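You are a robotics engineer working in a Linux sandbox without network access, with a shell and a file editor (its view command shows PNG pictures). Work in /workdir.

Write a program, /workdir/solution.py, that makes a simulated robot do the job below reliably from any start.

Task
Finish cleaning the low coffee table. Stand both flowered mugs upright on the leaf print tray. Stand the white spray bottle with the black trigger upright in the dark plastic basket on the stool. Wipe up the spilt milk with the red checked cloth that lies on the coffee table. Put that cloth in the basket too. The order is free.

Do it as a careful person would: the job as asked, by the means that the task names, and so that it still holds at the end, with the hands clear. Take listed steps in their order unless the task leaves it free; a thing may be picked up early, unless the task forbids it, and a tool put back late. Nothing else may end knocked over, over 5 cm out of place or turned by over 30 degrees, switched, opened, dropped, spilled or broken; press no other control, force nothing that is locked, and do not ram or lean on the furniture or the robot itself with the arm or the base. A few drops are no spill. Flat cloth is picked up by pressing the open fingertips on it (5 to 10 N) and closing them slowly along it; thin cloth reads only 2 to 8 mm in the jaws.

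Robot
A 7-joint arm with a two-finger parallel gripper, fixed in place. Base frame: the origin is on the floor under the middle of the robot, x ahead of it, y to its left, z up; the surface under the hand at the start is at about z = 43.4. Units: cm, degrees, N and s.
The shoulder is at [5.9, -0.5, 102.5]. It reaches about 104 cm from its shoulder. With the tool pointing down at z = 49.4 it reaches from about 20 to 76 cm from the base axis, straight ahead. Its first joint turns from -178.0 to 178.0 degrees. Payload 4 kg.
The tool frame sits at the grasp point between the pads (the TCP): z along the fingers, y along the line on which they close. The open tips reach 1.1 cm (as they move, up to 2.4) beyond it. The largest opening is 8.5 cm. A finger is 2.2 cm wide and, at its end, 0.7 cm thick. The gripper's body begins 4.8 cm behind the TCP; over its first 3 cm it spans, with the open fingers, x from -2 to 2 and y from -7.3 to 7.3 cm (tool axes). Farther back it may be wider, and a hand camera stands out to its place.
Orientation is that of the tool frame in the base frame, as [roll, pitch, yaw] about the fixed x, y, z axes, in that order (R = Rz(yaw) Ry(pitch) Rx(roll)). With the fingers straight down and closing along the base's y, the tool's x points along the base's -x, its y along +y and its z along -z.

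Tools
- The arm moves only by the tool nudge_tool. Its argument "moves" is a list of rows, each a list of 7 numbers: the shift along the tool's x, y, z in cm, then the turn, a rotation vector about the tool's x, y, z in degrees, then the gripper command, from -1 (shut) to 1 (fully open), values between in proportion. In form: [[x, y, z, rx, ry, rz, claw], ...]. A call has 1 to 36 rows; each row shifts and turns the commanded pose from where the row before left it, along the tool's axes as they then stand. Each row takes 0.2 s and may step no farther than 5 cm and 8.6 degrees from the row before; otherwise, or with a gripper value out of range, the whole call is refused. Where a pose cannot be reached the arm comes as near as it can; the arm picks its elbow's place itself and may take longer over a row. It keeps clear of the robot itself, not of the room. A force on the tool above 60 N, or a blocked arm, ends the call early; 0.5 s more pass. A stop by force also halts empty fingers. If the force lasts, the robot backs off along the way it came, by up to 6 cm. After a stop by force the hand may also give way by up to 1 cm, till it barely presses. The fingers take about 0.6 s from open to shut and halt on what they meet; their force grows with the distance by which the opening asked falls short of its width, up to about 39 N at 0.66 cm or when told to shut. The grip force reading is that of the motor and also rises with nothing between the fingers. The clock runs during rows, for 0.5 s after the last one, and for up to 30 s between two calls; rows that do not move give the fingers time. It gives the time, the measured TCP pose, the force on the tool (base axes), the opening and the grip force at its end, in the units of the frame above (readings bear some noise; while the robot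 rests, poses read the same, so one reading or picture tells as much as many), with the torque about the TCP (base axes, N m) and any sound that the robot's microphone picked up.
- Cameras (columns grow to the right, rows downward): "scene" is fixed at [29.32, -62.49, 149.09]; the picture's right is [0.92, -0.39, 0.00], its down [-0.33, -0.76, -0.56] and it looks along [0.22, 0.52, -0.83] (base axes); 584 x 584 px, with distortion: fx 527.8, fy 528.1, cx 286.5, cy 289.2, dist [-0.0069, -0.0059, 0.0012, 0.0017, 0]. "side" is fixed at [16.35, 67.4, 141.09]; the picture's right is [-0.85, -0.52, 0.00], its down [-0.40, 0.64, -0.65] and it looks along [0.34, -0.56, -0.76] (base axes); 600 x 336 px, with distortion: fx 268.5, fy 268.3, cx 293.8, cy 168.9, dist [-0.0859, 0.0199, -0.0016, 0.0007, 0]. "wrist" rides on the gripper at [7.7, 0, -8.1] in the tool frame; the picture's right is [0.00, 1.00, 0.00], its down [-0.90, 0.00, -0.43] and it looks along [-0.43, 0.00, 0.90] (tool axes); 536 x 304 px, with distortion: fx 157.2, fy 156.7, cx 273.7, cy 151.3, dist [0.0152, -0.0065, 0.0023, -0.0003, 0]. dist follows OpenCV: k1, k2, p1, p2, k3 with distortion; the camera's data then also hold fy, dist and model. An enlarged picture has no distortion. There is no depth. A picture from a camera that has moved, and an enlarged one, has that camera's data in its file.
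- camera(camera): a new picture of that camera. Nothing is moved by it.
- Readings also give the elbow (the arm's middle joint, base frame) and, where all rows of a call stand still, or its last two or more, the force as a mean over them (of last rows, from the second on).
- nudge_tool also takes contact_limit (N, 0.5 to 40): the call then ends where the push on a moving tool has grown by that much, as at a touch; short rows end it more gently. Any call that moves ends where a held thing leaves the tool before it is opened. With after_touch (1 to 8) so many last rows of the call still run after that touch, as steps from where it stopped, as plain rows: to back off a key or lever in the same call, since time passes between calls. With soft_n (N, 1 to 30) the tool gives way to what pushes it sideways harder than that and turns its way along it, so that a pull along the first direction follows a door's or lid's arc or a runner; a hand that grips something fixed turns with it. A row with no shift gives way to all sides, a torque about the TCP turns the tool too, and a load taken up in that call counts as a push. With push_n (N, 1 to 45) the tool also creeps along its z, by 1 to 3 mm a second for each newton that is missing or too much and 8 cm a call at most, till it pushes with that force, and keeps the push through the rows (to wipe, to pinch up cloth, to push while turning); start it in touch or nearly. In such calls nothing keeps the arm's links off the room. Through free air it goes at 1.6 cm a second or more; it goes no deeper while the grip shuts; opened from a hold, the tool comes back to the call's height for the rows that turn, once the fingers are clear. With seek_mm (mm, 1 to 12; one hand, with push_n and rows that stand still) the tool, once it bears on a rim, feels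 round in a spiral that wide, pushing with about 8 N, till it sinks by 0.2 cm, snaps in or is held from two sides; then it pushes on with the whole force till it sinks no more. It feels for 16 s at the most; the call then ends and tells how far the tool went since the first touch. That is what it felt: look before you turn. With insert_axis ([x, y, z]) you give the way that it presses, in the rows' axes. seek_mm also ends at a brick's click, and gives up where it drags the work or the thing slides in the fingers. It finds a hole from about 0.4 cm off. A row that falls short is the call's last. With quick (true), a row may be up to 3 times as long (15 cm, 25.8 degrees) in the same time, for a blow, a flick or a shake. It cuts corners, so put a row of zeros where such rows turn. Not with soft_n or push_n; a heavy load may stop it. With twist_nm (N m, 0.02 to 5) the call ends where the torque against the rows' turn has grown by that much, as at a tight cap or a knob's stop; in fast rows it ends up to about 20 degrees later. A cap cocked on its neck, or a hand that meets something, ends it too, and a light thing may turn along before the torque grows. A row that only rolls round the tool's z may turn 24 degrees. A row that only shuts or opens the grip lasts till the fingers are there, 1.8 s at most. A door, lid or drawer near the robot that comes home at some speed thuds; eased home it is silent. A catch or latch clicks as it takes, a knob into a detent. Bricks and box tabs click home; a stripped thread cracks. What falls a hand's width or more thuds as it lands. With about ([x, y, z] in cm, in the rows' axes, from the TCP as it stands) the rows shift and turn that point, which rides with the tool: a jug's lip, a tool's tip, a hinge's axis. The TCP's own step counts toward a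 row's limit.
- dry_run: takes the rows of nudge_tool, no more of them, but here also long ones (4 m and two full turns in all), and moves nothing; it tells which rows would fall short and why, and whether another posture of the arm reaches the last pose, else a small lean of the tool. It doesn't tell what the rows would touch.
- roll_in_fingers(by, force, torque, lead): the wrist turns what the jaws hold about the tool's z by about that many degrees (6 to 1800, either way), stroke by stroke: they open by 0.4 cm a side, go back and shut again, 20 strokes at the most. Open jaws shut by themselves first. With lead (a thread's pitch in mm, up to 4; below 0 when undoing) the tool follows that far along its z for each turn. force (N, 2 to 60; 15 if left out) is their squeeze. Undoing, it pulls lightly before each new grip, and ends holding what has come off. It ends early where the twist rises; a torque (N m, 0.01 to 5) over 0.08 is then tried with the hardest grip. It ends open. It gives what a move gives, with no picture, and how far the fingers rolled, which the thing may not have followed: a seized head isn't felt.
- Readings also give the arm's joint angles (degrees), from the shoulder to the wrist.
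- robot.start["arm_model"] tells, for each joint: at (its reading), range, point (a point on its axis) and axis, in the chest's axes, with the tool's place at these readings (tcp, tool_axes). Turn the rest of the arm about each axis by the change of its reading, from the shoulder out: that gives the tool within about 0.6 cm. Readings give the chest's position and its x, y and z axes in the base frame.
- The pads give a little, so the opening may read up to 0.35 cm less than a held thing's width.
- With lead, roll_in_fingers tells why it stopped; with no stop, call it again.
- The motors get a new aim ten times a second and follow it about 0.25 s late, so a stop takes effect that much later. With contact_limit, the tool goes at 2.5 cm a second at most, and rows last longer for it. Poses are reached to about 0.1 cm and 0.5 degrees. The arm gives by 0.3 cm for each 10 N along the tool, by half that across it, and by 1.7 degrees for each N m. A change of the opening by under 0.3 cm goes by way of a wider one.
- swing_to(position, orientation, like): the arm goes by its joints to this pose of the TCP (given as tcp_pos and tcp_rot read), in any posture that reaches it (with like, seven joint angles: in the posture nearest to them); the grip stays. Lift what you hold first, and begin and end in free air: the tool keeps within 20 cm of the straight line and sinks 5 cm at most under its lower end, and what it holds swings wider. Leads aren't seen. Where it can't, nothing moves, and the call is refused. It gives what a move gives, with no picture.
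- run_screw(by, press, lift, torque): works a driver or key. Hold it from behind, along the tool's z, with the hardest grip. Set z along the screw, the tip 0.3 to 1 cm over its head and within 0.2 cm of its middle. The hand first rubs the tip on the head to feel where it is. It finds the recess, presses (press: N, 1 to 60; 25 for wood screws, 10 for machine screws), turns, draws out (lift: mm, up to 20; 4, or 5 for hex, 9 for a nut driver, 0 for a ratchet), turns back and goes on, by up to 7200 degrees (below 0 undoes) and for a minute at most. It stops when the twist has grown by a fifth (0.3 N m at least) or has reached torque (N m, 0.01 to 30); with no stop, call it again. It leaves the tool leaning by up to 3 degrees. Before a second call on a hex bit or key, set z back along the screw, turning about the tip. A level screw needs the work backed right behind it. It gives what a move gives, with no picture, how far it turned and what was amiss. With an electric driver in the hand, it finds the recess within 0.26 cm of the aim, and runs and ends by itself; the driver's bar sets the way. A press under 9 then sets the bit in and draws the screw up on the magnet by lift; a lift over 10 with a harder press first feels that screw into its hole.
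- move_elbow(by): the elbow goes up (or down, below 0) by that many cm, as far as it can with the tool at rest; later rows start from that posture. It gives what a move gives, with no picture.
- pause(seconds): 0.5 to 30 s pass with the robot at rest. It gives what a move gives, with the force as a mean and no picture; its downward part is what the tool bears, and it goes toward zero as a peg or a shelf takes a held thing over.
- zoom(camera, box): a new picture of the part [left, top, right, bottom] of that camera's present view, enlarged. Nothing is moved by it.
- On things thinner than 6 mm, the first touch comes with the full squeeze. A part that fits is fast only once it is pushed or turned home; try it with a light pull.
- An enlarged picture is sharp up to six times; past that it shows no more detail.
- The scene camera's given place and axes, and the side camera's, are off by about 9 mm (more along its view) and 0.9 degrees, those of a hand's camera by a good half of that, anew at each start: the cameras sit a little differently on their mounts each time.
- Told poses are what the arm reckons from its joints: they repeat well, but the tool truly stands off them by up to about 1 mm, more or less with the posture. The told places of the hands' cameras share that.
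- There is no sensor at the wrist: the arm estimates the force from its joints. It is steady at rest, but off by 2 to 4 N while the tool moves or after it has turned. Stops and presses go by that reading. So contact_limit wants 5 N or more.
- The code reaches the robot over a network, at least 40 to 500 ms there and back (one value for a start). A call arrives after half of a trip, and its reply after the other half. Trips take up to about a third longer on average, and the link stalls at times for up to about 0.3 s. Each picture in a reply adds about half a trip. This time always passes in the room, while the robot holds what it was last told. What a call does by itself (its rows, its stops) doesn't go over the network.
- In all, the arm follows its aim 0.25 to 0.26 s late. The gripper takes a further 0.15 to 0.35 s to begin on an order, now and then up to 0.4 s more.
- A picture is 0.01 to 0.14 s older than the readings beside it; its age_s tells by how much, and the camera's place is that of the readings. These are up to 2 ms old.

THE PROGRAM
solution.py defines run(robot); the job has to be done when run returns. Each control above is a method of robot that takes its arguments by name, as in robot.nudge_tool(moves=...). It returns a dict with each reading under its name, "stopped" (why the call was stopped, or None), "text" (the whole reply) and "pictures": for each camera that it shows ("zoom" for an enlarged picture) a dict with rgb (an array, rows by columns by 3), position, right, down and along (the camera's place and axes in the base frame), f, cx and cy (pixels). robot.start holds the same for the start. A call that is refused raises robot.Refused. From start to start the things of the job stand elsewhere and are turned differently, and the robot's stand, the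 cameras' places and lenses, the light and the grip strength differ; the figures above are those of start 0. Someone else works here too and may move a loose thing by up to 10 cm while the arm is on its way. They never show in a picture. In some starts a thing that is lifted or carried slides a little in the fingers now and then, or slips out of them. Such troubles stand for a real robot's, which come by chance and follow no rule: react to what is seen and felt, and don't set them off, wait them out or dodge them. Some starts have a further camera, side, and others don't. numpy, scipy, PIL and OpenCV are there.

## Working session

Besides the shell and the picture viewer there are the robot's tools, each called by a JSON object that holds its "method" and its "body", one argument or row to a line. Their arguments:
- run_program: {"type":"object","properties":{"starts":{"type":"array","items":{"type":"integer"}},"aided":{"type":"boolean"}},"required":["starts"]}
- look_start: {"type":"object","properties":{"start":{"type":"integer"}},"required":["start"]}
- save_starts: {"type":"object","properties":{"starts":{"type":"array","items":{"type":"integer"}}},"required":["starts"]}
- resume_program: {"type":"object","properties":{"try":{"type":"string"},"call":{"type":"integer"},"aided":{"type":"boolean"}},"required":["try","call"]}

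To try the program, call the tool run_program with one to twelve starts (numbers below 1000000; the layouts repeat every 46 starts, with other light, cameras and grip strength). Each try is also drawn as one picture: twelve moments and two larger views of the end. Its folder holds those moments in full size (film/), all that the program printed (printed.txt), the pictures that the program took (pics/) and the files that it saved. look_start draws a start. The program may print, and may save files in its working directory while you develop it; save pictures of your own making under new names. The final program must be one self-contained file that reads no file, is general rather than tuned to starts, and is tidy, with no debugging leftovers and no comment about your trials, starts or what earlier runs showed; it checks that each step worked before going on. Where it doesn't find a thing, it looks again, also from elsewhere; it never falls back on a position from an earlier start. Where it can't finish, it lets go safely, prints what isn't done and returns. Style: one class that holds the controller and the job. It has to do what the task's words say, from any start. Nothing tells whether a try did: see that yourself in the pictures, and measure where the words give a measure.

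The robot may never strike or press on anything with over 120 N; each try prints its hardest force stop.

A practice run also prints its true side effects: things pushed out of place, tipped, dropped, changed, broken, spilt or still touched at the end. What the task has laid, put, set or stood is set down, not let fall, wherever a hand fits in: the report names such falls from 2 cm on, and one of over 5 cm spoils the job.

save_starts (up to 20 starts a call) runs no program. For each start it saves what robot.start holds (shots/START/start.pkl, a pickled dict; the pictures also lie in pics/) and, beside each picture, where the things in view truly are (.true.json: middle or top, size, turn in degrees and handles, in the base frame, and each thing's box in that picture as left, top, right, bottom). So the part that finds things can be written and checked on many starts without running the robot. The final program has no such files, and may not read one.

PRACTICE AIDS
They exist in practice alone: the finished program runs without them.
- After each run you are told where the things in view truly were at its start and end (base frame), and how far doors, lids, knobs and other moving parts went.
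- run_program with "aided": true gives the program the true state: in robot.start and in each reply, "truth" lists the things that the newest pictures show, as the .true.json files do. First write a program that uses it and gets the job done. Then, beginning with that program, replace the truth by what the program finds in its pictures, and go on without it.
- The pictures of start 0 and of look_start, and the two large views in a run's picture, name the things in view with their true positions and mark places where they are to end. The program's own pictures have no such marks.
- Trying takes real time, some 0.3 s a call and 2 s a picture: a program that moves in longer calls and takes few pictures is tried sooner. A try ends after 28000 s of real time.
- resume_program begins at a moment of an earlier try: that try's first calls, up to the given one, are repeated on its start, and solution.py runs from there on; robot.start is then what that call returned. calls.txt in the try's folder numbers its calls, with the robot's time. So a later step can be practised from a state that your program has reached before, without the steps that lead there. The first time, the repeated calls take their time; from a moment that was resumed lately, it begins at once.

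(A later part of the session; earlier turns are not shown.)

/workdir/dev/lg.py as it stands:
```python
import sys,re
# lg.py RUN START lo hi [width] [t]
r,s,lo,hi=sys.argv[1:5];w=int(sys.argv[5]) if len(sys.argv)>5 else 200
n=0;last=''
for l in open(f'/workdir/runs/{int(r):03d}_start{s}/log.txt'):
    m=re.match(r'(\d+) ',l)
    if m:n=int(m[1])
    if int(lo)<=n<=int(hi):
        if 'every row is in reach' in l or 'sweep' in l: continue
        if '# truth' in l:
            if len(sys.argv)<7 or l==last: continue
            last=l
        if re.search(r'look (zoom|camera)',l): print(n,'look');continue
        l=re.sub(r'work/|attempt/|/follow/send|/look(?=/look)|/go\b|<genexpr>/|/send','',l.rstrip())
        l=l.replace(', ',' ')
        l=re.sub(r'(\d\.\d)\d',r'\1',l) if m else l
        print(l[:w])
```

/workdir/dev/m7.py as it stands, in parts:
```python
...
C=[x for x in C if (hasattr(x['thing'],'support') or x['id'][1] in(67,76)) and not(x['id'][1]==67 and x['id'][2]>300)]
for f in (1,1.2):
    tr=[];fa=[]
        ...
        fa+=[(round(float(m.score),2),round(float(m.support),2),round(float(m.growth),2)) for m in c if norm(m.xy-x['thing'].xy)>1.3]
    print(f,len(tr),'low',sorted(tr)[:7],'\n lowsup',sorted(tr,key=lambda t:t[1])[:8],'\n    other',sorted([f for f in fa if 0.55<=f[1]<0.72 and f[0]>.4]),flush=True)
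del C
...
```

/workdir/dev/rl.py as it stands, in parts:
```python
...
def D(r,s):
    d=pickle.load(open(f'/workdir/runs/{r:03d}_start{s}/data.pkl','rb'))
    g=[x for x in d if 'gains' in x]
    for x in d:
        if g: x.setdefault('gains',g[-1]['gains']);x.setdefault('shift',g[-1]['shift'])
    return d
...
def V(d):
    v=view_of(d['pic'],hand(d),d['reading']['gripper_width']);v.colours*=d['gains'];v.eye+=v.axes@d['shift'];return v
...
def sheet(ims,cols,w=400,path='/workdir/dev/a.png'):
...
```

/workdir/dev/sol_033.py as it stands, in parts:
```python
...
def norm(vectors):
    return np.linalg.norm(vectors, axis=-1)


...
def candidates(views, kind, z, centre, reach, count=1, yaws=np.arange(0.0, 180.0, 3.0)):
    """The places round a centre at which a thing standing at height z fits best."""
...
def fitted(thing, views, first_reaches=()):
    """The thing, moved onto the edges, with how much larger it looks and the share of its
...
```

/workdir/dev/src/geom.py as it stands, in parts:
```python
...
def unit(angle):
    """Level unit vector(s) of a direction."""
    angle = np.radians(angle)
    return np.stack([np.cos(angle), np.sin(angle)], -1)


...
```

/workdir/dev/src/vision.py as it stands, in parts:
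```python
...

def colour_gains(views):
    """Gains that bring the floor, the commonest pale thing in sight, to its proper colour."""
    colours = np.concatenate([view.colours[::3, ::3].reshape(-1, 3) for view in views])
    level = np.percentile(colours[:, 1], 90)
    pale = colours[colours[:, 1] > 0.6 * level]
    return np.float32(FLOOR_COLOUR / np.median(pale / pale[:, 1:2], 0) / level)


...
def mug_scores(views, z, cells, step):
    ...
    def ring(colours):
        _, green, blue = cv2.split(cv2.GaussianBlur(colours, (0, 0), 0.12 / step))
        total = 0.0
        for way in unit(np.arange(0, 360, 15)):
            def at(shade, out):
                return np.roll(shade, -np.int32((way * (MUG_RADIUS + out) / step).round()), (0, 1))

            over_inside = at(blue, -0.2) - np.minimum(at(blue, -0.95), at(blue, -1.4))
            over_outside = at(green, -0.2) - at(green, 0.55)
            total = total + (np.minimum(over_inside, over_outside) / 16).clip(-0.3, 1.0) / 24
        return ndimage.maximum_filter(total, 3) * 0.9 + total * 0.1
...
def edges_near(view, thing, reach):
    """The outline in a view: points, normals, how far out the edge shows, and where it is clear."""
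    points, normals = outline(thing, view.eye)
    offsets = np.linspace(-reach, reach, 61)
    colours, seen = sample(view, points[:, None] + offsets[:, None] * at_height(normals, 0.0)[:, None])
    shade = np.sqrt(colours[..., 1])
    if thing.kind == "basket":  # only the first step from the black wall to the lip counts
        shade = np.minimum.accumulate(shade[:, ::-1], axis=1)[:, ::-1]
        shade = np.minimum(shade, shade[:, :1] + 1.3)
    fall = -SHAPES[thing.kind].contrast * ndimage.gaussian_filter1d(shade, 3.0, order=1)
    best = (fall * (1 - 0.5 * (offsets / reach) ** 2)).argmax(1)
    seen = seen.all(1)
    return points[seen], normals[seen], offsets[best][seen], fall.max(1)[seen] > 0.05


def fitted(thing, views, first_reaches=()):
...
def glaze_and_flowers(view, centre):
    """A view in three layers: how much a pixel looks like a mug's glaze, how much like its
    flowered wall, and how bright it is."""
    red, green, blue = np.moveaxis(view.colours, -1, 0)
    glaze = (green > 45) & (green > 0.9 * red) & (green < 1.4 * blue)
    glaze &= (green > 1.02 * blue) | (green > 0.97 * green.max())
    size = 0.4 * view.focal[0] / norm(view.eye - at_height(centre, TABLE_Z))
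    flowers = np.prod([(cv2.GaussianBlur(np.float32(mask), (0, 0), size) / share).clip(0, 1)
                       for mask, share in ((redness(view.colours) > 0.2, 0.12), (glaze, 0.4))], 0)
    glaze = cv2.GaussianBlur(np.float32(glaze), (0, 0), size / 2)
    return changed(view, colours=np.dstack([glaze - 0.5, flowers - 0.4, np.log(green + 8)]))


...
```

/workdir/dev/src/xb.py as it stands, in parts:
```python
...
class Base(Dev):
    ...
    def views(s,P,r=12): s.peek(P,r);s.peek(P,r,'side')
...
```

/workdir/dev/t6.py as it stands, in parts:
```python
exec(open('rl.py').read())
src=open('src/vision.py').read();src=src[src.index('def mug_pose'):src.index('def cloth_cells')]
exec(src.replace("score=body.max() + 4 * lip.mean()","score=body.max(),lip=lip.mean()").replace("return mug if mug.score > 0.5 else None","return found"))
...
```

{"method": "run_program", "body": {
  "starts": [67,76,252,201,211,219,258,309,241,291,206,214]
}}

```text
start 67: the program ran to its end; ended at 365 s after 227 calls; force stops 0; side effects: none; picture: runs/038_start67/film.png
truly, at the start (base frame, cm): flowered mug middle [74.9, 8.1, 47.7], turned 44.0 degrees; leaf print tray top [79.6, -23.7, 43.7], turned -137.0 degrees; flowered mug middle [61.4, -4.5, 47.7], turned -61.0 degrees; spray bottle middle [52.8, -49.1, 52.0], turned -135.0 degrees; plastic basket top [12.6, -74.2, 45.3], turned 139.0 degrees; checked cloth middle [29.7, -44.0, 43.5], its own corners [[29.9, -24.9, 43.5], [11.2, -43.1, 43.5], [29.3, -62.2, 43.5], [48.0, -44.0, 43.5]], 100% lying open; plastic basket middle [12.6, -74.2, 50.7], turned 139.0 degrees; black spray nozzle middle [57.0, -44.9, 64.0], turned to 90.0 degrees (shut 0.0, open 90.0); black spray trigger middle [56.1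, -45.7, 60.6], turned to -0.0 degrees (shut 0.0, open 22.0); spray head middle [53.3, -48.5, 54.6], turned -135.0 degrees
truly, at the end (base frame, cm): flowered mug middle [76.0, -29.3, 48.0], turned -52.0 degrees; leaf print tray top [79.6, -23.7, 43.7], turned -137.0 degrees; flowered mug middle [85.7, -20.4, 48.0], turned -30.0 degrees; spray bottle middle [15.8, -70.7, 53.9], turned -82.0 degrees; plastic basket top [12.6, -74.2, 45.3], turned 139.0 degrees; checked cloth middle [10.2, -77.6, 47.9], its own corners [[9.0, -74.1, 45.4], [9.0, -82.4, 46.3], [12.7, -82.3, 45.5], [12.5, -74.4, 46.1]], 19% lying open; plastic basket middle [12.6, -74.2, 50.7], turned 139.0 degrees; leaf print tray middle [79.6, -23.7, 44.2], turned -137.0 degrees
truly, parts that move: black spray nozzle turns from 0 (shut) to 90 (open) degrees: 90 at the start, 90 to 90 on the way, 90 at the end; black spray trigger turns from 0 (shut) to 22 (open) degrees: -0 at the start, -0 to -0 on the way, -0 at the end
bottle into the basket: the bottle slipped out of the fingers
bottle into the basket: the bottle slipped out of the fingers

start 76: the program ran to its end; ended at 881 s after 531 calls; force stops 0; side effects: none; picture: runs/038_start76/film.png
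truly, at the start (base frame, cm): flowered mug middle [40.0, 51.8, 47.7], turned -42.0 degrees; leaf print tray top [66.4, 35.9, 43.7], turned -92.0 degrees; flowered mug middle [53.1, 7.9, 47.7], turned -84.0 degrees; spray bottle middle [72.0, -6.8, 52.0], turned -90.0 degrees; plastic basket top [54.8, -57.9, 45.3], turned -95.0 degrees; checked cloth middle [52.1, -20.2, 43.5], its own corners [[38.8, -6.5, 43.5], [38.4, -32.5, 43.5], [64.7, -33.3, 43.5], [65.1, -7.2, 43.5]], 100% lying open; plastic basket middle [54.8, -57.9, 50.7], turned -95.0 degrees; spray head middle [72.0, -6.0, 54.6], turned -90.0 degrees; black spray nozzle middle [72.0, -0.9, 64.0], turned to 90.0 degrees (shut 0.0, open 90.0); black spray trigger middle [72.0, -2.0, 60.6], turned to -0.0 degrees (shut 0.0, open 22.0)
truly, at the end (base frame, cm): flowered mug middle [65.5, 27.9, 48.0], turned -108.0 degrees; leaf print tray top [66.4, 35.9, 43.7], turned -92.0 degrees; flowered mug middle [68.3, 42.7, 48.0], turned 13.0 degrees; spray bottle middle [50.1, -57.6, 53.9], turned -53.0 degrees; plastic basket top [54.8, -57.9, 45.3], turned -95.0 degrees; checked cloth middle [59.9, -58.5, 47.8], its own corners [[55.4, -54.8, 45.4], [56.5, -60.3, 47.6], [60.1, -61.2, 48.3], [59.9, -62.3, 45.5]], 15% lying open; plastic basket middle [54.8, -57.9, 50.7], turned -95.0 degrees; leaf print tray middle [66.4, 35.9, 44.2], turned -92.0 degrees
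truly, parts that move: black spray nozzle turns from 0 (shut) to 90 (open) degrees: 90 at the start, 90 to 90 on the way, 90 at the end; black spray trigger turns from 0 (shut) to 22 (open) degrees: -0 at the start, -0 to -0 on the way, -0 at the end
mug onto the tray: no upright mug is in sight
mug onto the tray: no upright mug is in sight
mug onto the tray: no upright mug is in sight
mug onto the tray: no upright mug is in sight
mug onto the tray: no upright mug is in sight
Not done: mug onto the tray

start 252: the program ran to its end; ended at 435 s after 226 calls; force stops 0; side effects: none; picture: runs/038_start252/film.png
truly, at the start (base frame, cm): flowered mug middle [8.9, 74.0, 47.7], turned -153.0 degrees; leaf print tray top [46.4, 70.0, 43.7], turned 121.0 degrees; flowered mug middle [31.5, 53.7, 47.7], turned 32.0 degrees; spray bottle middle [64.9, 50.8, 52.0], turned -45.0 degrees; plastic basket top [78.3, 22.0, 45.3], turned -24.0 degrees; checked cloth middle [51.3, 43.9, 43.7], its own corners [[32.3, 44.2, 43.5], [50.4, 25.5, 43.5], [69.3, 43.9, 43.5], [51.2, 61.6, 43.8]], 100% lying open; plastic basket middle [78.3, 22.0, 50.7], turned -24.0 degrees; black spray nozzle middle [60.7, 55.0, 64.0], turned to 90.0 degrees (shut 0.0, open 90.0)
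truly, at the end (base frame, cm): flowered mug middle [48.3, 64.0, 48.0], turned -149.0 degrees; leaf print tray top [46.4, 70.0, 43.7], turned 121.0 degrees; flowered mug middle [43.9, 77.1, 48.0], turned 64.0 degrees; spray bottle middle [76.9, 17.1, 54.1], turned -156.0 degrees; plastic basket top [78.3, 22.0, 45.3], turned -24.0 degrees; checked cloth middle [79.4, 25.5, 46.8], its own corners [[79.8, 22.9, 45.5], [74.4, 22.9, 45.4], [70.7, 14.6, 45.4], [84.3, 23.4, 45.4]], 22% lying open; plastic basket middle [78.3, 22.0, 50.7], turned -24.0 degrees; spray head middle [77.6, 17.3, 56.7], turned -156.0 degrees; black spray nozzle middle [82.7, 18.9, 66.1], turned to 90.0 degrees (shut 0.0, open 90.0); black spray trigger middle [81.5, 18.6, 62.7], turned to -0.0 degrees (shut 0.0, open 22.0)
truly, parts that move: black spray nozzle turns from 0 (shut) to 90 (open) degrees: 90 at the start, 90 to 90 on the way, 90 at the end; black spray trigger turns from 0 (shut) to 22 (open) degrees: -0 at the start, -0 to -0 on the way, -0 at the end

start 201: the program ran to its end; ended at 302 s after 190 calls; force stops 0; side effects: none; picture: runs/038_start201/film.png
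truly, at the start (base frame, cm): flowered mug middle [86.8, 6.1, 47.7], turned 46.0 degrees; leaf print tray top [54.9, -7.6, 43.7], turned -144.0 degrees; flowered mug middle [59.3, 37.8, 47.7], turned -178.0 degrees; spray bottle middle [25.7, 20.9, 52.0], turned 135.0 degrees; plastic basket top [9.1, 62.9, 45.3], turned 45.0 degrees; checked cloth middle [33.7, 41.0, 43.5], its own corners [[52.8, 40.8, 43.5], [34.7, 59.5, 43.5], [15.6, 41.4, 43.5], [33.7, 22.7, 43.5]], 100% lying open; plastic basket middle [9.1, 62.9, 50.7], turned 45.0 degrees; black spray nozzle middle [29.9, 16.7, 64.0], turned to 90.0 degrees (shut 0.0, open 90.0); spray head middle [26.3, 20.4, 54.6], turned 135.0 degrees; black spray trigger middle [29.1, 17.5, 60.6], turned to -0.0 degrees (shut 0.0, open 22.0)
truly, at the end (base frame, cm): flowered mug middle [62.0, -3.2, 48.0], turned 23.0 degrees; leaf print tray top [54.9, -7.6, 43.7], turned -144.0 degrees; flowered mug middle [48.2, -10.8, 48.0], turned 166.0 degrees; spray bottle middle [12.3, 59.7, 53.9], turned 84.0 degrees; plastic basket top [9.1, 62.9, 45.3], turned 45.0 degrees; checked cloth middle [4.7, 66.2, 47.6], its own corners [[5.1, 71.7, 45.4], [0.5, 66.1, 45.5], [5.5, 59.6, 45.6], [5.6, 60.5, 45.4]], 18% lying open; plastic basket middle [9.1, 62.9, 50.7], turned 45.0 degrees; leaf print tray middle [54.9, -7.6, 44.2], turned -144.0 degrees
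truly, parts that move: black spray nozzle turns from 0 (shut) to 90 (open) degrees: 90 at the start, 90 to 90 on the way, 90 at the end; black spray trigger turns from 0 (shut) to 22 (open) degrees: -0 at the start, -0 to -0 on the way, -0 at the end

start 211: the program ran to its end; ended at 360 s after 201 calls; force stops 0; side effects: none; picture: runs/038_start211/film.png
truly, at the start (base frame, cm): flowered mug middle [59.5, 60.3, 47.7], turned -61.0 degrees; leaf print tray top [76.9, 31.6, 43.7], turned -50.0 degrees; flowered mug middle [44.9, 27.9, 47.7], turned 4.0 degrees; spray bottle middle [82.0, 3.5, 52.0], turned -90.0 degrees; plastic basket top [69.6, -28.1, 45.3], turned -93.0 degrees; checked cloth middle [62.1, 4.8, 43.5], its own corners [[48.8, 18.5, 43.5], [48.4, -7.5, 43.5], [74.7, -8.2, 43.5], [75.1, 17.8, 43.5]], 100% lying open; plastic basket middle [69.6, -28.1, 50.7], turned -93.0 degrees
truly, at the end (base frame, cm): flowered mug middle [81.2, 25.3, 48.0], turned -91.0 degrees; leaf print tray top [76.9, 31.6, 43.7], turned -50.0 degrees; flowered mug middle [74.1, 37.7, 48.0], turned 39.0 degrees; spray bottle middle [74.7, -28.3, 53.9], turned 157.0 degrees; checked cloth middle [64.7, -27.5, 47.6], its own corners [[62.5, -23.8, 46.1], [61.8, -22.8, 45.4], [64.2, -32.7, 45.4], [65.2, -32.2, 45.4]], 17% lying open; plastic basket middle [69.6, -28.1, 50.7], turned -93.0 degrees; leaf print tray middle [76.9, 31.6, 44.2], turned -50.0 degrees
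truly, parts that move: black spray nozzle turns from 0 (shut) to 90 (open) degrees: 90 at the start, 90 to 90 on the way, 90 at the end; black spray trigger turns from 0 (shut) to 22 (open) degrees: -0 at the start, -0 to -0 on the way, -0 at the end

start 219: the program ran to its end; ended at 397 s after 214 calls; force stops 0; side effects: none; picture: runs/038_start219/film.png
truly, at the start (base frame, cm): flowered mug middle [40.5, 55.1, 47.7], turned -89.0 degrees; leaf print tray top [72.6, 35.3, 43.7], turned 3.0 degrees; flowered mug middle [53.6, 15.1, 47.7], turned -81.0 degrees; spray bottle middle [77.0, 0.3, 52.0], turned -90.0 degrees; plastic basket top [62.3, -38.5, 45.3], turned -6.0 degrees; checked cloth middle [57.1, -5.2, 43.5], its own corners [[43.8, 8.5, 43.5], [43.4, -17.5, 43.5], [69.7, -18.3, 43.5], [70.1, 7.8, 43.5]], 100% lying open; plastic basket middle [62.3, -38.5, 50.7], turned -6.0 degrees
truly, at the end (base frame, cm): flowered mug middle [64.9, 33.7, 48.0], turned -135.0 degrees; leaf print tray top [72.6, 35.3, 43.7], turned 3.0 degrees; flowered mug middle [80.5, 35.9, 48.0], turned 10.0 degrees; spray bottle middle [62.9, -33.6, 53.9], turned -31.0 degrees; plastic basket top [62.3, -38.5, 45.3], turned -6.0 degrees; checked cloth middle [62.6, -41.8, 47.8], its own corners [[56.2, -44.8, 45.4], [57.4, -43.7, 45.5], [64.4, -41.4, 45.8], [63.2, -41.5, 45.5]], 16% lying open; plastic basket middle [62.3, -38.5, 50.7], turned -6.0 degrees; leaf print tray middle [72.6, 35.3, 44.2], turned 3.0 degrees
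truly, parts that move: black spray nozzle turns from 0 (shut) to 90 (open) degrees: 90 at the start, 90 to 90 on the way, 90 at the end; black spray trigger turns from 0 (shut) to 22 (open) degrees: -0 at the start, -0 to -0 on the way, -0 at the end

start 258: the program ran to its end; ended at 398 s after 221 calls; force stops 0; side effects: none; picture: runs/038_start258/film.png
truly, at the start (base frame, cm): flowered mug middle [45.9, 28.4, 47.7], turned -168.0 degrees; leaf print tray top [73.1, 30.7, 43.7], turned 82.0 degrees; flowered mug middle [53.9, 12.3, 47.7], turned -93.0 degrees; spray bottle middle [72.0, -10.8, 52.0], turned -90.0 degrees; plastic basket top [58.7, -45.1, 45.3], turned 67.0 degrees; checked cloth middle [52.1, -10.2, 43.5], its own corners [[38.8, 3.5, 43.5], [38.4, -22.5, 43.5], [64.7, -23.3, 43.5], [65.1, 2.8, 43.5]], 100% lying open; plastic basket middle [58.7, -45.1, 50.7], turned 67.0 degrees; spray head middle [72.0, -10.0, 54.6], turned -90.0 degrees; black spray nozzle middle [72.0, -4.9, 64.0], turned to 90.0 degrees (shut 0.0, open 90.0); black spray trigger middle [72.0, -6.0, 60.6], turned to -0.0 degrees (shut 0.0, open 22.0)
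truly, at the end (base frame, cm): flowered mug middle [72.2, 37.2, 48.0], turned 172.0 degrees; leaf print tray top [73.1, 30.7, 43.7], turned 82.0 degrees; flowered mug middle [70.7, 23.5, 48.0], turned -144.0 degrees; spray bottle middle [54.2, -43.2, 53.9], turned -42.0 degrees; checked cloth middle [63.8, -46.8, 47.7], its own corners [[60.5, -42.2, 45.4], [59.9, -42.3, 45.4], [66.5, -48.0, 46.0], [68.2, -45.8, 45.4]], 19% lying open; plastic basket middle [58.7, -45.1, 50.7], turned 67.0 degrees; leaf print tray middle [73.1, 30.7, 44.2], turned 82.0 degrees
truly, parts that move: black spray nozzle turns from 0 (shut) to 90 (open) degrees: 90 at the start, 90 to 90 on the way, 90 at the end; black spray trigger turns from 0 (shut) to 22 (open) degrees: -0 at the start, -0 to -0 on the way, -0 at the end

start 309: the program ran to its end; ended at 392 s after 212 calls; force stops 0; side effects: none; picture: runs/038_start309/film.png
truly, at the start (base frame, cm): flowered mug middle [48.7, 55.4, 47.7], turned 90.0 degrees; leaf print tray top [76.4, 31.4, 43.7], turned -84.0 degrees; flowered mug middle [46.3, 16.0, 47.7], turned -134.0 degrees; spray bottle middle [77.0, 5.0, 52.0], turned -90.0 degrees; checked cloth middle [57.1, -5.2, 43.5], its own corners [[43.8, 8.5, 43.5], [43.4, -17.5, 43.5], [69.7, -18.2, 43.5], [70.1, 7.8, 43.5]], 100% lying open; plastic basket middle [58.8, -41.6, 50.7], turned -166.0 degrees; black spray nozzle middle [77.0, 10.9, 64.0], turned to 90.0 degrees (shut 0.0, open 90.0); spray head middle [77.0, 5.8, 54.6], turned -90.0 degrees; black spray trigger middle [77.0, 9.8, 60.6], turned to -0.0 degrees (shut 0.0, open 22.0)
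truly, at the end (base frame, cm): flowered mug middle [77.0, 38.1, 48.0], turned 38.0 degrees; leaf print tray top [76.4, 31.4, 43.7], turned -84.0 degrees; flowered mug middle [76.2, 24.3, 48.0], turned -161.0 degrees; spray bottle middle [60.2, -47.0, 53.9], turned 139.0 degrees; checked cloth middle [57.0, -38.1, 47.7], its own corners [[51.2, -38.7, 45.4], [53.7, -39.3, 45.4], [59.4, -39.3, 45.4], [62.1, -38.5, 46.1]], 18% lying open; plastic basket middle [58.8, -41.6, 50.7], turned -166.0 degrees; leaf print tray middle [76.4, 31.4, 44.2], turned -84.0 degrees
truly, parts that move: black spray nozzle turns from 0 (shut) to 90 (open) degrees: 90 at the start, 90 to 90 on the way, 90 at the end; black spray trigger turns from 0 (shut) to 22 (open) degrees: -0 at the start, -0 to -0 on the way, -0 at the end

start 241: the program ran to its end; ended at 365 s after 190 calls; force stops 0; side effects: none; picture: runs/038_start241/film.png
truly, at the start (base frame, cm): flowered mug middle [85.1, 3.0, 47.7], turned -130.0 degrees; leaf print tray top [50.8, 11.2, 43.7], turned -5.0 degrees; flowered mug middle [66.4, 41.9, 47.7], turned -157.0 degrees; spray bottle middle [26.3, 27.4, 52.0], turned 135.0 degrees; plastic basket top [10.3, 62.7, 45.3], turned -138.0 degrees; checked cloth middle [40.8, 41.0, 43.5], its own corners [[59.9, 40.8, 43.5], [41.8, 59.5, 43.5], [22.7, 41.4, 43.5], [40.8, 22.7, 43.5]], 100% lying open; plastic basket middle [10.3, 62.7, 50.7], turned -138.0 degrees; spray head middle [26.8, 26.9, 54.6], turned 135.0 degrees; black spray nozzle middle [30.5, 23.2, 64.0], turned to 90.0 degrees (shut 0.0, open 90.0); black spray trigger middle [29.7, 24.0, 60.6], turned to -0.0 degrees (shut 0.0, open 22.0)
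truly, at the end (base frame, cm): flowered mug middle [56.9, 9.0, 48.0], turned -98.0 degrees; leaf print tray top [50.8, 11.2, 43.7], turned -5.0 degrees; flowered mug middle [42.9, 11.4, 48.0], turned -164.0 degrees; spray bottle middle [13.5, 59.2, 53.9], turned 83.0 degrees; plastic basket top [10.3, 62.7, 45.3], turned -138.0 degrees; checked cloth middle [6.0, 64.8, 47.6], its own corners [[4.0, 67.2, 45.4], [6.1, 63.6, 45.4], [6.2, 60.8, 45.4], [6.9, 61.3, 45.5]], 16% lying open; plastic basket middle [10.3, 62.7, 50.7], turned -138.0 degrees; leaf print tray middle [50.8, 11.2, 44.2], turned -5.0 degrees
truly, parts that move: black spray nozzle turns from 0 (shut) to 90 (open) degrees: 90 at the start, 90 to 90 on the way, 90 at the end; black spray trigger turns from 0 (shut) to 22 (open) degrees: -0 at the start, -0 to -0 on the way, -0 at the end

start 291: the program ran to its end; ended at 306 s after 197 calls; force stops 0; side effects: none; picture: runs/038_start291/film.png
truly, at the start (base frame, cm): flowered mug middle [1.2, -77.1, 47.7], turned -101.0 degrees; leaf print tray top [19.2, -51.3, 43.7], turned -139.0 degrees; flowered mug middle [50.0, -64.0, 47.7], turned -149.0 degrees; spray bottle middle [31.3, -22.5, 52.0], turned 45.0 degrees; plastic basket top [76.6, 3.2, 45.3], turned 25.0 degrees; checked cloth middle [55.2, -26.7, 43.5], its own corners [[55.0, -45.8, 43.5], [73.6, -27.6, 43.5], [55.6, -8.5, 43.5], [36.9, -26.7, 43.5]], 100% lying open; plastic basket middle [76.6, 3.2, 50.7], turned 25.0 degrees; black spray nozzle middle [27.1, -26.7, 64.0], turned to 90.0 degrees (shut 0.0, open 90.0); leaf print tray middle [19.2, -51.3, 44.2], turned -139.0 degrees; black spray trigger middle [27.9, -25.9, 60.6], turned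 to -0.0 degrees (shut 0.0, open 22.0); spray head middle [30.7, -23.0, 54.6], turned 45.0 degrees
truly, at the end (base frame, cm): flowered mug middle [25.2, -48.5, 48.0], turned -51.0 degrees; leaf print tray top [19.2, -51.3, 43.7], turned -139.0 degrees; flowered mug middle [12.9, -54.5, 48.0], turned 147.0 degrees; spray bottle middle [74.4, 7.8, 53.9], turned 6.0 degrees; plastic basket top [76.6, 3.2, 45.3], turned 25.0 degrees; checked cloth middle [79.7, -0.2, 47.4], its own corners [[76.7, 4.1, 45.4], [80.7, 2.8, 45.5], [76.6, -5.9, 45.9], [75.4, -7.4, 45.5]], 19% lying open; plastic basket middle [76.6, 3.2, 50.7], turned 25.0 degrees; leaf print tray middle [19.2, -51.3, 44.2], turned -139.0 degrees
truly, parts that move: black spray nozzle turns from 0 (shut) to 90 (open) degrees: 90 at the start, 90 to 90 on the way, 90 at the end; black spray trigger turns from 0 (shut) to 22 (open) degrees: -0 at the start, -0 to -0 on the way, -0 at the end

start 206: the program ran to its end; ended at 316 s after 210 calls; force stops 0; side effects: none; picture: runs/038_start206/film.png
truly, at the start (base frame, cm): flowered mug middle [8.9, 74.0, 47.7], turned -153.0 degrees; leaf print tray top [46.4, 70.0, 43.7], turned 121.0 degrees; flowered mug middle [31.5, 53.7, 47.7], turned 32.0 degrees; spray bottle middle [64.9, 50.8, 52.0], turned -45.0 degrees; plastic basket top [78.3, 22.0, 45.3], turned -24.0 degrees; checked cloth middle [51.3, 43.9, 43.7], its own corners [[32.3, 44.2, 43.5], [50.4, 25.5, 43.5], [69.3, 43.9, 43.5], [51.2, 61.6, 43.8]], 100% lying open; plastic basket middle [78.3, 22.0, 50.7], turned -24.0 degrees
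truly, at the end (base frame, cm): flowered mug middle [48.0, 63.5, 48.0], turned -141.0 degrees; leaf print tray top [46.4, 70.0, 43.7], turned 121.0 degrees; flowered mug middle [43.8, 77.3, 48.0], turned 64.0 degrees; spray bottle middle [76.3, 17.5, 54.0], turned -166.0 degrees; plastic basket top [78.3, 22.0, 45.3], turned -24.0 degrees; checked cloth middle [78.1, 26.9, 47.2], its own corners [[80.0, 23.8, 45.6], [74.5, 22.4, 45.4], [70.5, 17.1, 45.4], [84.1, 26.3, 45.4]], 21% lying open; plastic basket middle [78.3, 22.0, 50.7], turned -24.0 degrees; spray head middle [77.1, 17.7, 56.5], turned -166.0 degrees; black spray nozzle middle [82.3, 18.9, 65.9], turned to 90.0 degrees (shut 0.0, open 90.0); black spray trigger middle [81.1, 18.7, 62.5], turned to -0.0 degrees (shut 0.0, open 22.0)
truly, parts that move: black spray nozzle turns from 0 (shut) to 90 (open) degrees: 90 at the start, 90 to 90 on the way, 90 at the end; black spray trigger turns from 0 (shut) to 22 (open) degrees: -0 at the start, -0 to -0 on the way, -0 at the end

start 214: the program ran to its end; ended at 361 s after 217 calls; force stops 0; side effects: none; picture: runs/038_start214/film.png
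truly, at the start (base frame, cm): flowered mug middle [40.0, 51.8, 47.7], turned -42.0 degrees; leaf print tray top [66.4, 35.9, 43.7], turned -92.0 degrees; flowered mug middle [53.1, 7.9, 47.7], turned -84.0 degrees; spray bottle middle [72.0, -6.8, 52.0], turned -90.0 degrees; plastic basket top [54.8, -57.9, 45.3], turned -95.0 degrees; checked cloth middle [52.1, -20.2, 43.5], its own corners [[38.8, -6.5, 43.5], [38.4, -32.5, 43.5], [64.7, -33.3, 43.5], [65.1, -7.2, 43.5]], 100% lying open; plastic basket middle [54.8, -57.9, 50.7], turned -95.0 degrees; black spray nozzle middle [72.0, -0.9, 64.0], turned to 90.0 degrees (shut 0.0, open 90.0); black spray trigger middle [72.0, -2.0, 60.6], turned to -0.0 degrees (shut 0.0, open 22.0); spray head middle [72.0, -6.0, 54.6], turned -90.0 degrees; leaf print tray middle [66.4, 35.9, 44.2], turned -92.0 degrees
truly, at the end (base frame, cm): flowered mug middle [68.3, 42.8, 48.0], turned 15.0 degrees; leaf print tray top [66.4, 35.9, 43.7], turned -92.0 degrees; flowered mug middle [65.0, 28.7, 48.0], turned -139.0 degrees; spray bottle middle [50.0, -57.8, 53.9], turned -53.0 degrees; plastic basket top [54.8, -57.9, 45.3], turned -95.0 degrees; checked cloth middle [59.2, -59.7, 48.0], its own corners [[54.8, -55.7, 45.7], [57.3, -60.3, 45.4], [57.6, -63.2, 46.2], [61.5, -59.9, 45.5]], 17% lying open; plastic basket middle [54.8, -57.9, 50.7], turned -95.0 degrees; leaf print tray middle [66.4, 35.9, 44.2], turned -92.0 degrees
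truly, parts that move: black spray nozzle turns from 0 (shut) to 90 (open) degrees: 90 at the start, 90 to 90 on the way, 90 at the end; black spray trigger turns from 0 (shut) to 22 (open) degrees: -0 at the start, -0 to -0 on the way, -0 at the end
```

```bash
cd /workdir/dev; mv sol_033.py sol_038.py; grep -E "SEE mug|TROUBLE" -B1 ../runs/038_start76/log.txt | grep -A1 -E "^[0-9]" | sed 's/ work.*//' | tr '\n' ' ' | sed 's/--/\n/g' | head -16; cat > m1.py <<'E'
exec(open('rl.py').read())
ims=[]
d=[x for x in D(38,76) if 'thing' in x and x['thing'].kind=='mug' and x['thing'].z>43.5]
for x in d[:6]:
    v=V(x);c=candidates([v],'mug',43.7,x['prior'],4,1)
    print(x['n'],[(round(float(t.score),2),round(fitted(t,[v]).support,2),round(fitted(t,[v]).growth,2),round(norm(t.xy-x['prior']),1)) for t in c])
    ims.append(x['pic']['rgb'])
sheet(ims,3,420)
E
python3 m1.py
```

```text
25    # SEE mug True [38.6 53. ] 318 moved 0.1 score 0.74 sup 0.90 g 0.01   
 28    # SEE mug True [52.9  9.8] 276 moved 0.1 score 0.83 sup 0.93 g 0.02   
 73    # SEE mug True [38.6 53. ] 318 moved 0.0 score 0.72 sup 0.89 g 0.01   
 94    # SEE mug True [52.9  9.8] 276 moved 0.0 score 0.68 sup 0.86 g 0.02   
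 97    # SEE mug False [66.2 29.7] -139 moved 0.0 score 0.72 sup 0.89 g 0.01   
 100    # SEE mug False [66.2 29.7] -139 moved 0.0 score 0.72 sup 0.89 g 0.01   
 103    # SEE mug False [66.2 29.7] -139 moved 0.0 score 0.72 sup 0.89 g 0.01   
 122    # SEE mug False [53.1  9.9] 0 moved 0.0 score 0.72 sup 0.89 g 0.01   
 125    # SEE mug False [66.3 29.9] 0 moved 0.0 score 0.72 sup 0.89 g 0.01   
 133    # SEE mug True [52.9  9.8] 276 moved 0.0 score 0.79 sup 0.88 g 0.02   
 141    # SEE mug False [66.2 29.7] 0 moved 0.0 score 0.72 sup 0.89 g 0.01   
 150    # SEE mug False [68.2 23.2] 0 moved 0.0 score 0.72 sup 0.89 g 0.01   
 155    # SEE mug False [68.2 23.2] 0 moved 0.0 score 0.72 sup 0.89 g 0.01   
 158    # SEE mug False [68.2 23.2] 0 moved 0.0 score 0.72 sup 0.89 g 0.01   
 161    # SEE mug False [68.2 23.2] 0 moved 0.0 score 0.72 sup 0.89 g 0.01   
 180    # SEE mug False [52.8  9.9] 0 moved 0.0 score 0.72 sup 0.89 g 0.01   
97 [(0.5, np.float64(0.54), np.float64(0.01), np.float64(0.3))]
100 [(0.62, np.float64(0.5), np.float64(0.02), np.float64(0.4))]
103 [(0.41, np.float64(0.5), np.float64(0.03), np.float64(0.6))]
125 [(0.38, np.float64(0.36), np.float64(0.09), np.float64(0.0))]
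141 [(0.49, np.float64(0.57), np.float64(-0.0), np.float64(0.3))]
150 [(0.27, np.float64(0.26), np.float64(-0.05), np.float64(1.6))]
```

View /workdir/dev/a.png

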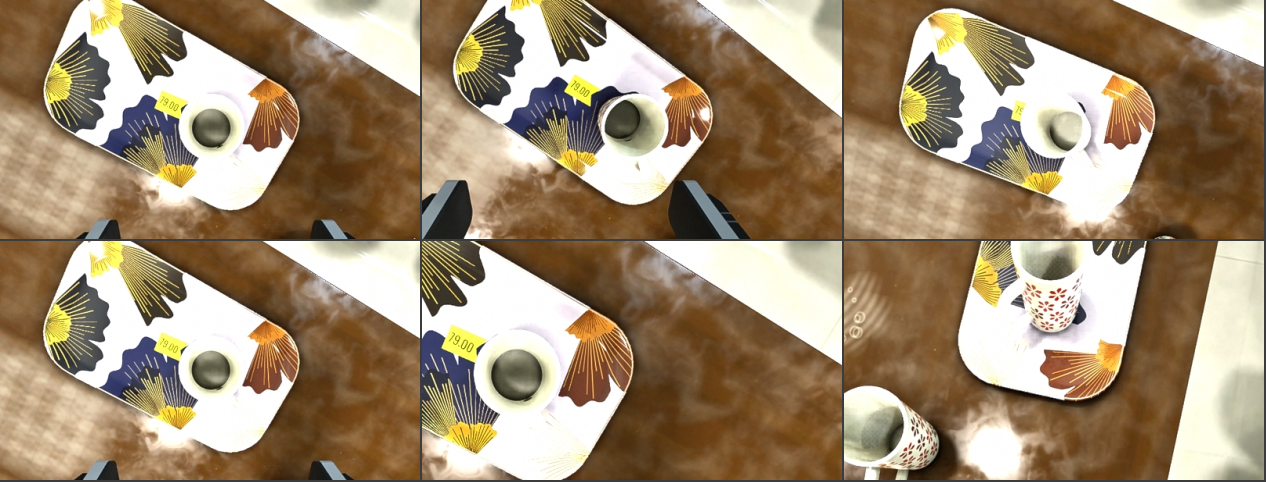

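```bash
cd /workdir/dev; python3 - <<'E'
p='src/vision.py';s=open(p).read()
s=s.replace('''            over_outside = at(green, -0.2) - at(green, 0.55)
''','''            over_outside = at(green, -0.2) - at(green, 0.55) + 12 * at(burnt, 0.55)
''').replace('''        total = 0.0
        for way in unit(np.arange(0, 360, 15)):
            def at(''','''        total, burnt = 0.0, green > burnt_out(views[0])
        for way in unit(np.arange(0, 360, 15)):
            def at(''')
s=s.replace('''def colour_gains(views):''','''def burnt_out(view):
    """The level of green above which a view shows no more detail."""
    return 0.96 * view.colours[..., 1].max()


def colour_gains(views):''')
s=s.replace("(green > 0.97 * green.max())","(green > burnt_out(view))")
s=s.replace('''    seen = seen.all(1)
    return points[seen]''','''    seen = seen.all(1)
    if thing.kind == "mug":
        seen &= colours[:, offsets > 0, 1].min(1) < burnt_out(view)
    return points[seen]''')
open(p,'w').write(s)
E
python3 m1.py; sed -i 's/^del C/sys.exit()/; s/for f in (1,1.2)/for f in (1,1.3)/; s/if 0.55<=f\[1\]<0.72 and f\[0\]>.4/if 0.62<=f[1] and .45<f[0]<.7/' m7.py; python3 m7.py
```

```text
97 [(0.83, np.float64(0.73), np.float64(0.01), np.float64(0.2))]
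100 [(0.85, np.float64(0.74), np.float64(0.02), np.float64(0.2))]
103 [(0.57, np.float64(0.82), np.float64(0.03), np.float64(0.6))]
125 [(0.84, np.float64(0.66), np.float64(0.1), np.float64(0.1))]
141 [(0.77, np.float64(0.74), np.float64(-0.0), np.float64(0.2))]
150 [(0.41, np.float64(0.36), np.float64(-0.06), np.float64(0.9))]
1 214 low [(0, 0, (5, 65)), (0, 0, (5, 68)), (0.43, 0.39, (5, 71), 1), (0.8, 0.89, (1, 28), 0), (0.8, 0.89, (1, 28), 0), (0.81, 0.93, (0, 194), 0), (0.82, 0.9, (23, 97), 0)] 
 lowsup [(0, 0, (5, 65)), (0, 0, (5, 68)), (0.43, 0.39, (5, 71), 1), (0.93, 0.82, (67, 300), 1), (0.86, 0.86, (11, 28), 0), (0.91, 0.86, (78, 96), 0), (0.93, 0.86, (59, 28), 0), (0.94, 0.87, (10, 28), 0)] 
    other [(0.5, 0.92, -0.01), (0.53, 0.62, -0.01), (0.54, 0.88, 0.01), (0.54, 0.95, 0.02), (0.57, 0.98, 0.03), (0.58, 0.79, -0.0), (0.58, 0.96, 0.0), (0.59, 0.87, -0.05), (0.63, 0.96, -0.02), (0.63, 0.96, 0.01), (0.64, 0.96, -0.0)]
1.3 214 low [(0, 0, (5, 65)), (0, 0, (5, 68)), (0, 0, (5, 71)), (0.51, 0.97, (67, 28), 0), (0.52, 0.98, (76, 25), 0), (0.68, 0.98, (71, 116), 0), (0.68, 0.99, (76, 28), 0)] 
 lowsup [(0, 0, (5, 65)), (0, 0, (5, 68)), (0, 0, (5, 71)), (0.84, 0.68, (14, 101), 1), (0.77, 0.79, (58, 129), 1), (0.78, 0.8, (8, 148), 1), (0.94, 0.8, (73, 101), 1), (0.96, 0.81, (79, 125), 1)] 
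    other [(0.46, 0.62, 0.27), (0.49, 0.64, 0.04), (0.51, 0.79, -0.0), (0.55, 0.79, 0.01), (0.58, 0.96, -0.0), (0.6, 0.93, 0.05), (0.61, 0.62, -0.01), (0.63, 0.96, 0.01), (0.63, 0.98, -0.04), (0.64, 0.83, 0.04), (0.64, 0.92, 0.0), (0.66, 0.73, 0.06)]
```

```bash
cd /workdir/dev; cat t7.py; python3 t7.py 38
```

```text
exec(open('rl.py').read())
r=int(sys.argv[1]);ims=[]
for s in starts(r):
    d=D(r,s);a=[x for x in d if 'milk_left' in x['tag']][-1];b=[x for x in d if 'cloth_is_stowed' in x['tag']][-1]
    for x in(a,b):
        im=np.uint8(255*(x['pic']['rgb']/255)**.7);h,w=im.shape[:2];k=250/w;im=cv2.resize(im,None,fx=k,fy=k,interpolation=cv2.INTER_AREA)[:170];cv2.putText(im,str(s),(3,14),0,.5,(255,255,0),1);ims.append(im)
sheet(ims,6,250)
```

View /workdir/dev/a.png

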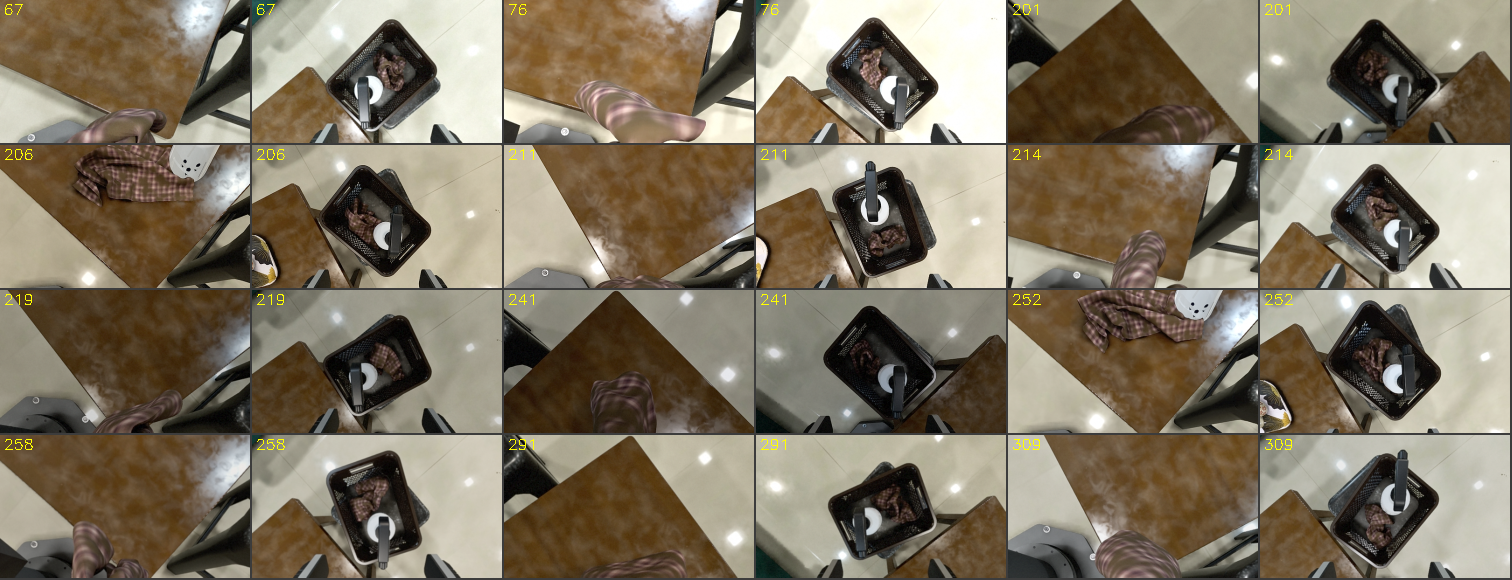

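```bash
cd /workdir/runs; grep -H "left the tool" */log.txt | sed -E 's/\/log.txt//; s/work\/attempt\///; s/\/follow\/send//; s/j \[.*\] //' | cut -c1-330; cd ../dev; python3 lg.py 38 67 52 82 190 | grep -v -E "best|look$"
```

```text
007_start1:60 work/move/follow 7  t 95.1 [76.49, 0.79, 60.38] [179.8, -10.1, 7.8] F [-0.8, -1.8, -3.0] w 0.0 26.6 stopped in row 7: the held thing left the tool; the commanded pose is now the measured one
018_start5:102 put_away/set_down/travel/go 18  t 149.9 [52.05, 24.41, 60.97] [180.0, 0.0, 78.5] F [1.7, -1.9, 1.1] w 0.0 26.9 stopped in row 8: the held thing left the tool; the commanded pose is now the measured one
018_start5:262 put_away/set_down/go 19  t 389.0 [32.92, 43.25, 79.8] [177.1, -12.4, 130.6] F [0.0, -1.9, -0.3] w 0.0 27.0 stopped in row 7: the held thing left the tool; the commanded pose is now the measured one
018_start5:293 put_away/set_down/go 19  t 435.4 [33.29, 44.57, 79.92] [176.5, -12.7, 122.8] F [0.9, 1.0, -1.2] w 0.0 24.0 stopped in row 7: the held thing left the tool; the commanded pose is now the measured one
018_start9:53 put_away/set_down/travel/go 20  t 80.0 [80.61, -12.77, 79.19] [-172.7, -0.5, -88.5] F [-0.9, -2.5, 0.7] w 0.0 19.4 stopped in row 8: the held thing left the tool; the commanded pose is now the measured one
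019_start31:100 put_away/set_down/go 11  t 168.6 [65.06, 3.8, 59.56] [-180.0, -0.3, 21.1] F [-0.4, 0.8, -0.2] w 0.0 23.2 stopped in row 10: the held thing left the tool; the commanded pose is now the measured one
019_start5:57 put_away/set_down/carry_home/travel/go 13  t 87.9 [56.74, 4.8, 61.93] [179.8, -24.8, 2.8] F [0.0, -1.0, -0.6] w 0.0 27.1 stopped in row 13: the held thing left the tool; the commanded pose is now the measured one
025_start158:7 work 17  t 20.1 [48.4, 9.93, 61.73] [179.4, -0.1, 86.0] F [2.1, -0.5, 2.1] w 0.0 27.8 stopped in row 8: the held thing left the tool; the commanded pose is now the measured one
028_start0:84 put_away/set_down/go 11  t 169.6 [44.14, 46.42, 60.39] [-179.8, -5.2, 58.1] F [-1.2, -0.9, -1.1] w 0.0 30.9 stopped in row 11: the held thing left the tool; the commanded pose is now the measured one
028_start0:100 put_away/set_down/go 11  t 200.6 [43.88, 47.43, 59.15] [179.7, -5.5, 64.3] F [-0.2, 0.4, 1.0] w 0.0 30.9 stopped in row 10: the held thing left the tool; the commanded pose is now the measured one
028_start31:178 put_away/set_down/go 34  t 337.4 [58.35, 22.34, 77.42] [-180.0, -39.7, -72.8] F [0.6, -0.5, 1.1] w 0.0 26.3 stopped in row 11: the held thing left the tool; the commanded pose is now the measured one
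030_start14:209 work/locate/right_mug/stand_up/stand_up/go 15  t 421.3 [57.54, 31.46, 61.83] [-179.8, 1.3, 50.1] F [0.8, 0.5, -0.2] w 0.0 28.8 stopped in row 12: the held thing left the tool; the commanded pose is now the measured one
030_start28:168 work/knock/go 8  t 274.4 [70.33, 28.29, 63.42] [179.9, -10.2, -41.9] F [-0.5, 1.4, 0.5] w 0.0 18.3 heard: thud|stopped in row 8: the held thing left the tool; the commanded pose is now the measured one
031_start28:123 put_away/set_down/go 10  t 178.6 [54.13, 14.04, 61.84] [-179.9, -19.8, -76.9] F [0.8, 2.0, -0.1] w 0.0 18.3 stopped in row 10: the held thing left the tool; the commanded pose is now the measured one
031_start78:189 put_away/set_down/go 34  t 339.0 [64.55, 7.39, 77.07] [180.0, -9.9, 80.0] F [-0.7, -0.6, 0.4] w 0.0 17.0 stopped in row 11: the held thing left the tool; the commanded pose is now the measured one
032_start80:84 put_away/set_down/go 11  t 131.8 [71.73, -16.99, 62.52] [-179.9, -0.1, 13.0] F [-1.0, -0.3, 0.3] w 0.0 17.3 stopped in row 11: the held thing left the tool; the commanded pose is now the measured one
038_start67:53 put_away/set_down/go 14  t 79.6 [52.86, -48.93, 72.45] [-179.9, -10.1, -120.9] F [-1.2, -0.9, -0.5] w 0.0 15.5 stopped in row 8: the held thing left the tool; the commanded pose is now the measured one
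038_start67:68 put_away/set_down/go 14  t 103.6 [53.06, -49.09, 72.87] [-179.8, -9.9, -106.9] F [-0.6, 1.6, 0.2] w 0.0 15.7 stopped in row 9: the held thing left the tool; the commanded pose is now the measured one
52 put_away/pick_up/take_hold/grip 3  t 77.5 [52.9 -48.9 63.8] [-180.0 -10.1 -120.9] F [-1.2 -1.9 1.8] w 2.0 18.4 j [-36 77 16 49 -8 53 -77] mean force: [-1.2 -1.8 1.6]
53 put_away/set_down 14  t 79.6 [52.8 -48.9 72.4] [-179.9 -10.1 -120.9] F [-1.2 -0.9 -0.5] w 0.0 15.5 j [-35 68 17 52 -7 59 -76] stopped in row 8: the held thing left the tool; the commanded
   # TROUBLE the bottle slipped out of the fingers
54 let_go/let_go/grip 5  t 82.2 [52.9 -48.9 72.4] [-180.0 -10.1 -120.8] F [0.2 0.3 0.9] w 3.0 0.1 j [-35 68 17 52 -7 59 -76] mean force: [0.4 -0.0 1.0]
55 let_go/let_go 3  t 83.3 [52.8 -48.8 74.0] [-179.9 -10.1 -120.8] F [1.1 -1.3 -0.5] w 3.0 0.0 j [-35 67 18 52 -7 60 -75]
57 put_away/locate/inspect/hover/go_over 12  t 86.4 [12.1 -69.2 80.1] [-179.8 -15.9 -85.0] F [0.5 -0.2 0.1] w 8.5 0.2 j [-86 55 -1 67 1 42 0]
   # SEE basket True [ 12.6 -74.3] 49 moved 0.1 score 0.60 sup 0.78 g -0.05
60 put_away/locate/inspect/hover/go_over 12  t 89.7 [49.2 -45.1 80.0] [179.8 -16.3 -46.2] F [1.8 -1.7 -0.4] w 8.5 0.1 j [-50 47 -6 86 9 31 -7]
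   # SEE bottle True [ 53.  -49.1] 58 moved 0.2 score 0.30 sup 0.87 g -0.01
63 put_away/pick_up/approach/travel 12  t 93.7 [53.1 -49.0 70.8] [-179.9 -10.0 -107.0] F [-0.6 -1.7 -0.3] w 8.0 0.1 j [-36 68 16 55 -8 53 -61]
   # GLANCE bottle True sup 0.68 shift 0.14 turn 0.0 g -0.03
65 put_away/pick_up/take_hold/feel_way/follow 15 {'contact_limit': 12} t 97.3 [53.0 -49.0 63.7] [-179.9 -10.0 -106.9] F [0.2 1.9 1.9] w 8.0 0.0 j [-36 75 16 53 -9 48 -62]
66 put_away/pick_up/take_hold/grip 8  t 100.1 [53.0 -49.1 63.8] [-179.9 -9.9 -106.9] F [1.2 3.4 0.2] w 2.0 7.9 j [-36 75 16 53 -9 49 -62] mean force: [-0.0 2.3 0.7]
67 put_away/pick_up/take_hold/grip 3  t 101.4 [53.0 -49.1 63.8] [-179.9 -9.9 -106.9] F [1.0 3.2 0.4] w 2.0 19.3 j [-36 75 16 53 -9 49 -62] mean force: [1.0 3.2 0.2]
68 put_away/set_down 14  t 103.6 [53.0 -49.0 72.8] [-179.8 -9.9 -106.9] F [-0.6 1.6 0.2] w 0.0 15.7 j [-36 67 17 55 -8 55 -60] stopped in row 9: the held thing left the tool; the commanded p
   # TROUBLE the bottle slipped out of the fingers
69 let_go/let_go/grip 5  t 106.2 [53.0 -49.0 72.8] [-179.9 -9.9 -106.9] F [-0.1 1.2 0.0] w 3.0 0.0 j [-36 66 17 55 -8 55 -60] mean force: [-0.1 1.2 0.0]
70 let_go/let_go 3  t 107.3 [53.0 -49.0 73.9] [-179.9 -9.9 -106.9] F [0.7 3.5 -1.3] w 3.0 0.0 j [-36 66 17 55 -8 56 -60]
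72 put_away/locate/inspect/hover/go_over 12  t 110.4 [12.0 -69.1 80.0] [-180.0 -15.8 -85.1] F [0.8 -0.3 0.1] w 8.5 0.1 j [-84 55 3 68 -4 42 3]
   # SEE basket True [ 12.6 -74.3] 49 moved 0.0 score 0.62 sup 0.77 g -0.04
75 put_away/locate/inspect/hover/go_over 12  t 114.1 [49.4 -45.3 79.9] [180.0 -16.0 -46.2] F [1.0 0.9 1.9] w 8.5 0.1 j [-48 48 -3 85 4 32 -3]
   # SEE bottle True [ 52.9 -48.9] 73 moved 0.3 score 0.34 sup 0.80 g -0.02
78 put_away/pick_up/approach/travel 9  t 117.8 [52.9 -48.8 70.7] [-179.9 -10.1 -91.9] F [1.0 0.1 -0.1] w 8.0 0.1 j [-36 66 15 60 -9 48 -45]
   # GLANCE bottle True sup 0.82 shift 0.22 turn 0.0 g -0.03
80 put_away/pick_up/take_hold/feel_way/follow 14 {'contact_limit': 12} t 121.2 [52.8 -48.8 63.7] [-179.9 -10.1 -91.8] F [0.2 0.1 0.4] w 8.0 0.0 j [-37 73 15 58 -10 43 -45]
81 put_away/pick_up/take_hold/grip 8  t 124.8 [52.8 -48.7 63.8] [-180.0 -10.3 -91.9] F [-1.2 -1.2 0.6] w 2.0 7.6 j [-36 73 15 59 -9 43 -45] mean force: [-0.2 -0.3 0.1]
82 put_away/pick_up/take_hold/grip 3  t 126.2 [52.8 -48.7 63.8] [-180.0 -10.3 -91.9] F [-0.8 -0.5 3.1] w 2.0 18.8 j [-36 73 15 59 -9 43 -45] mean force: [-1.0 -0.6 2.5]
```

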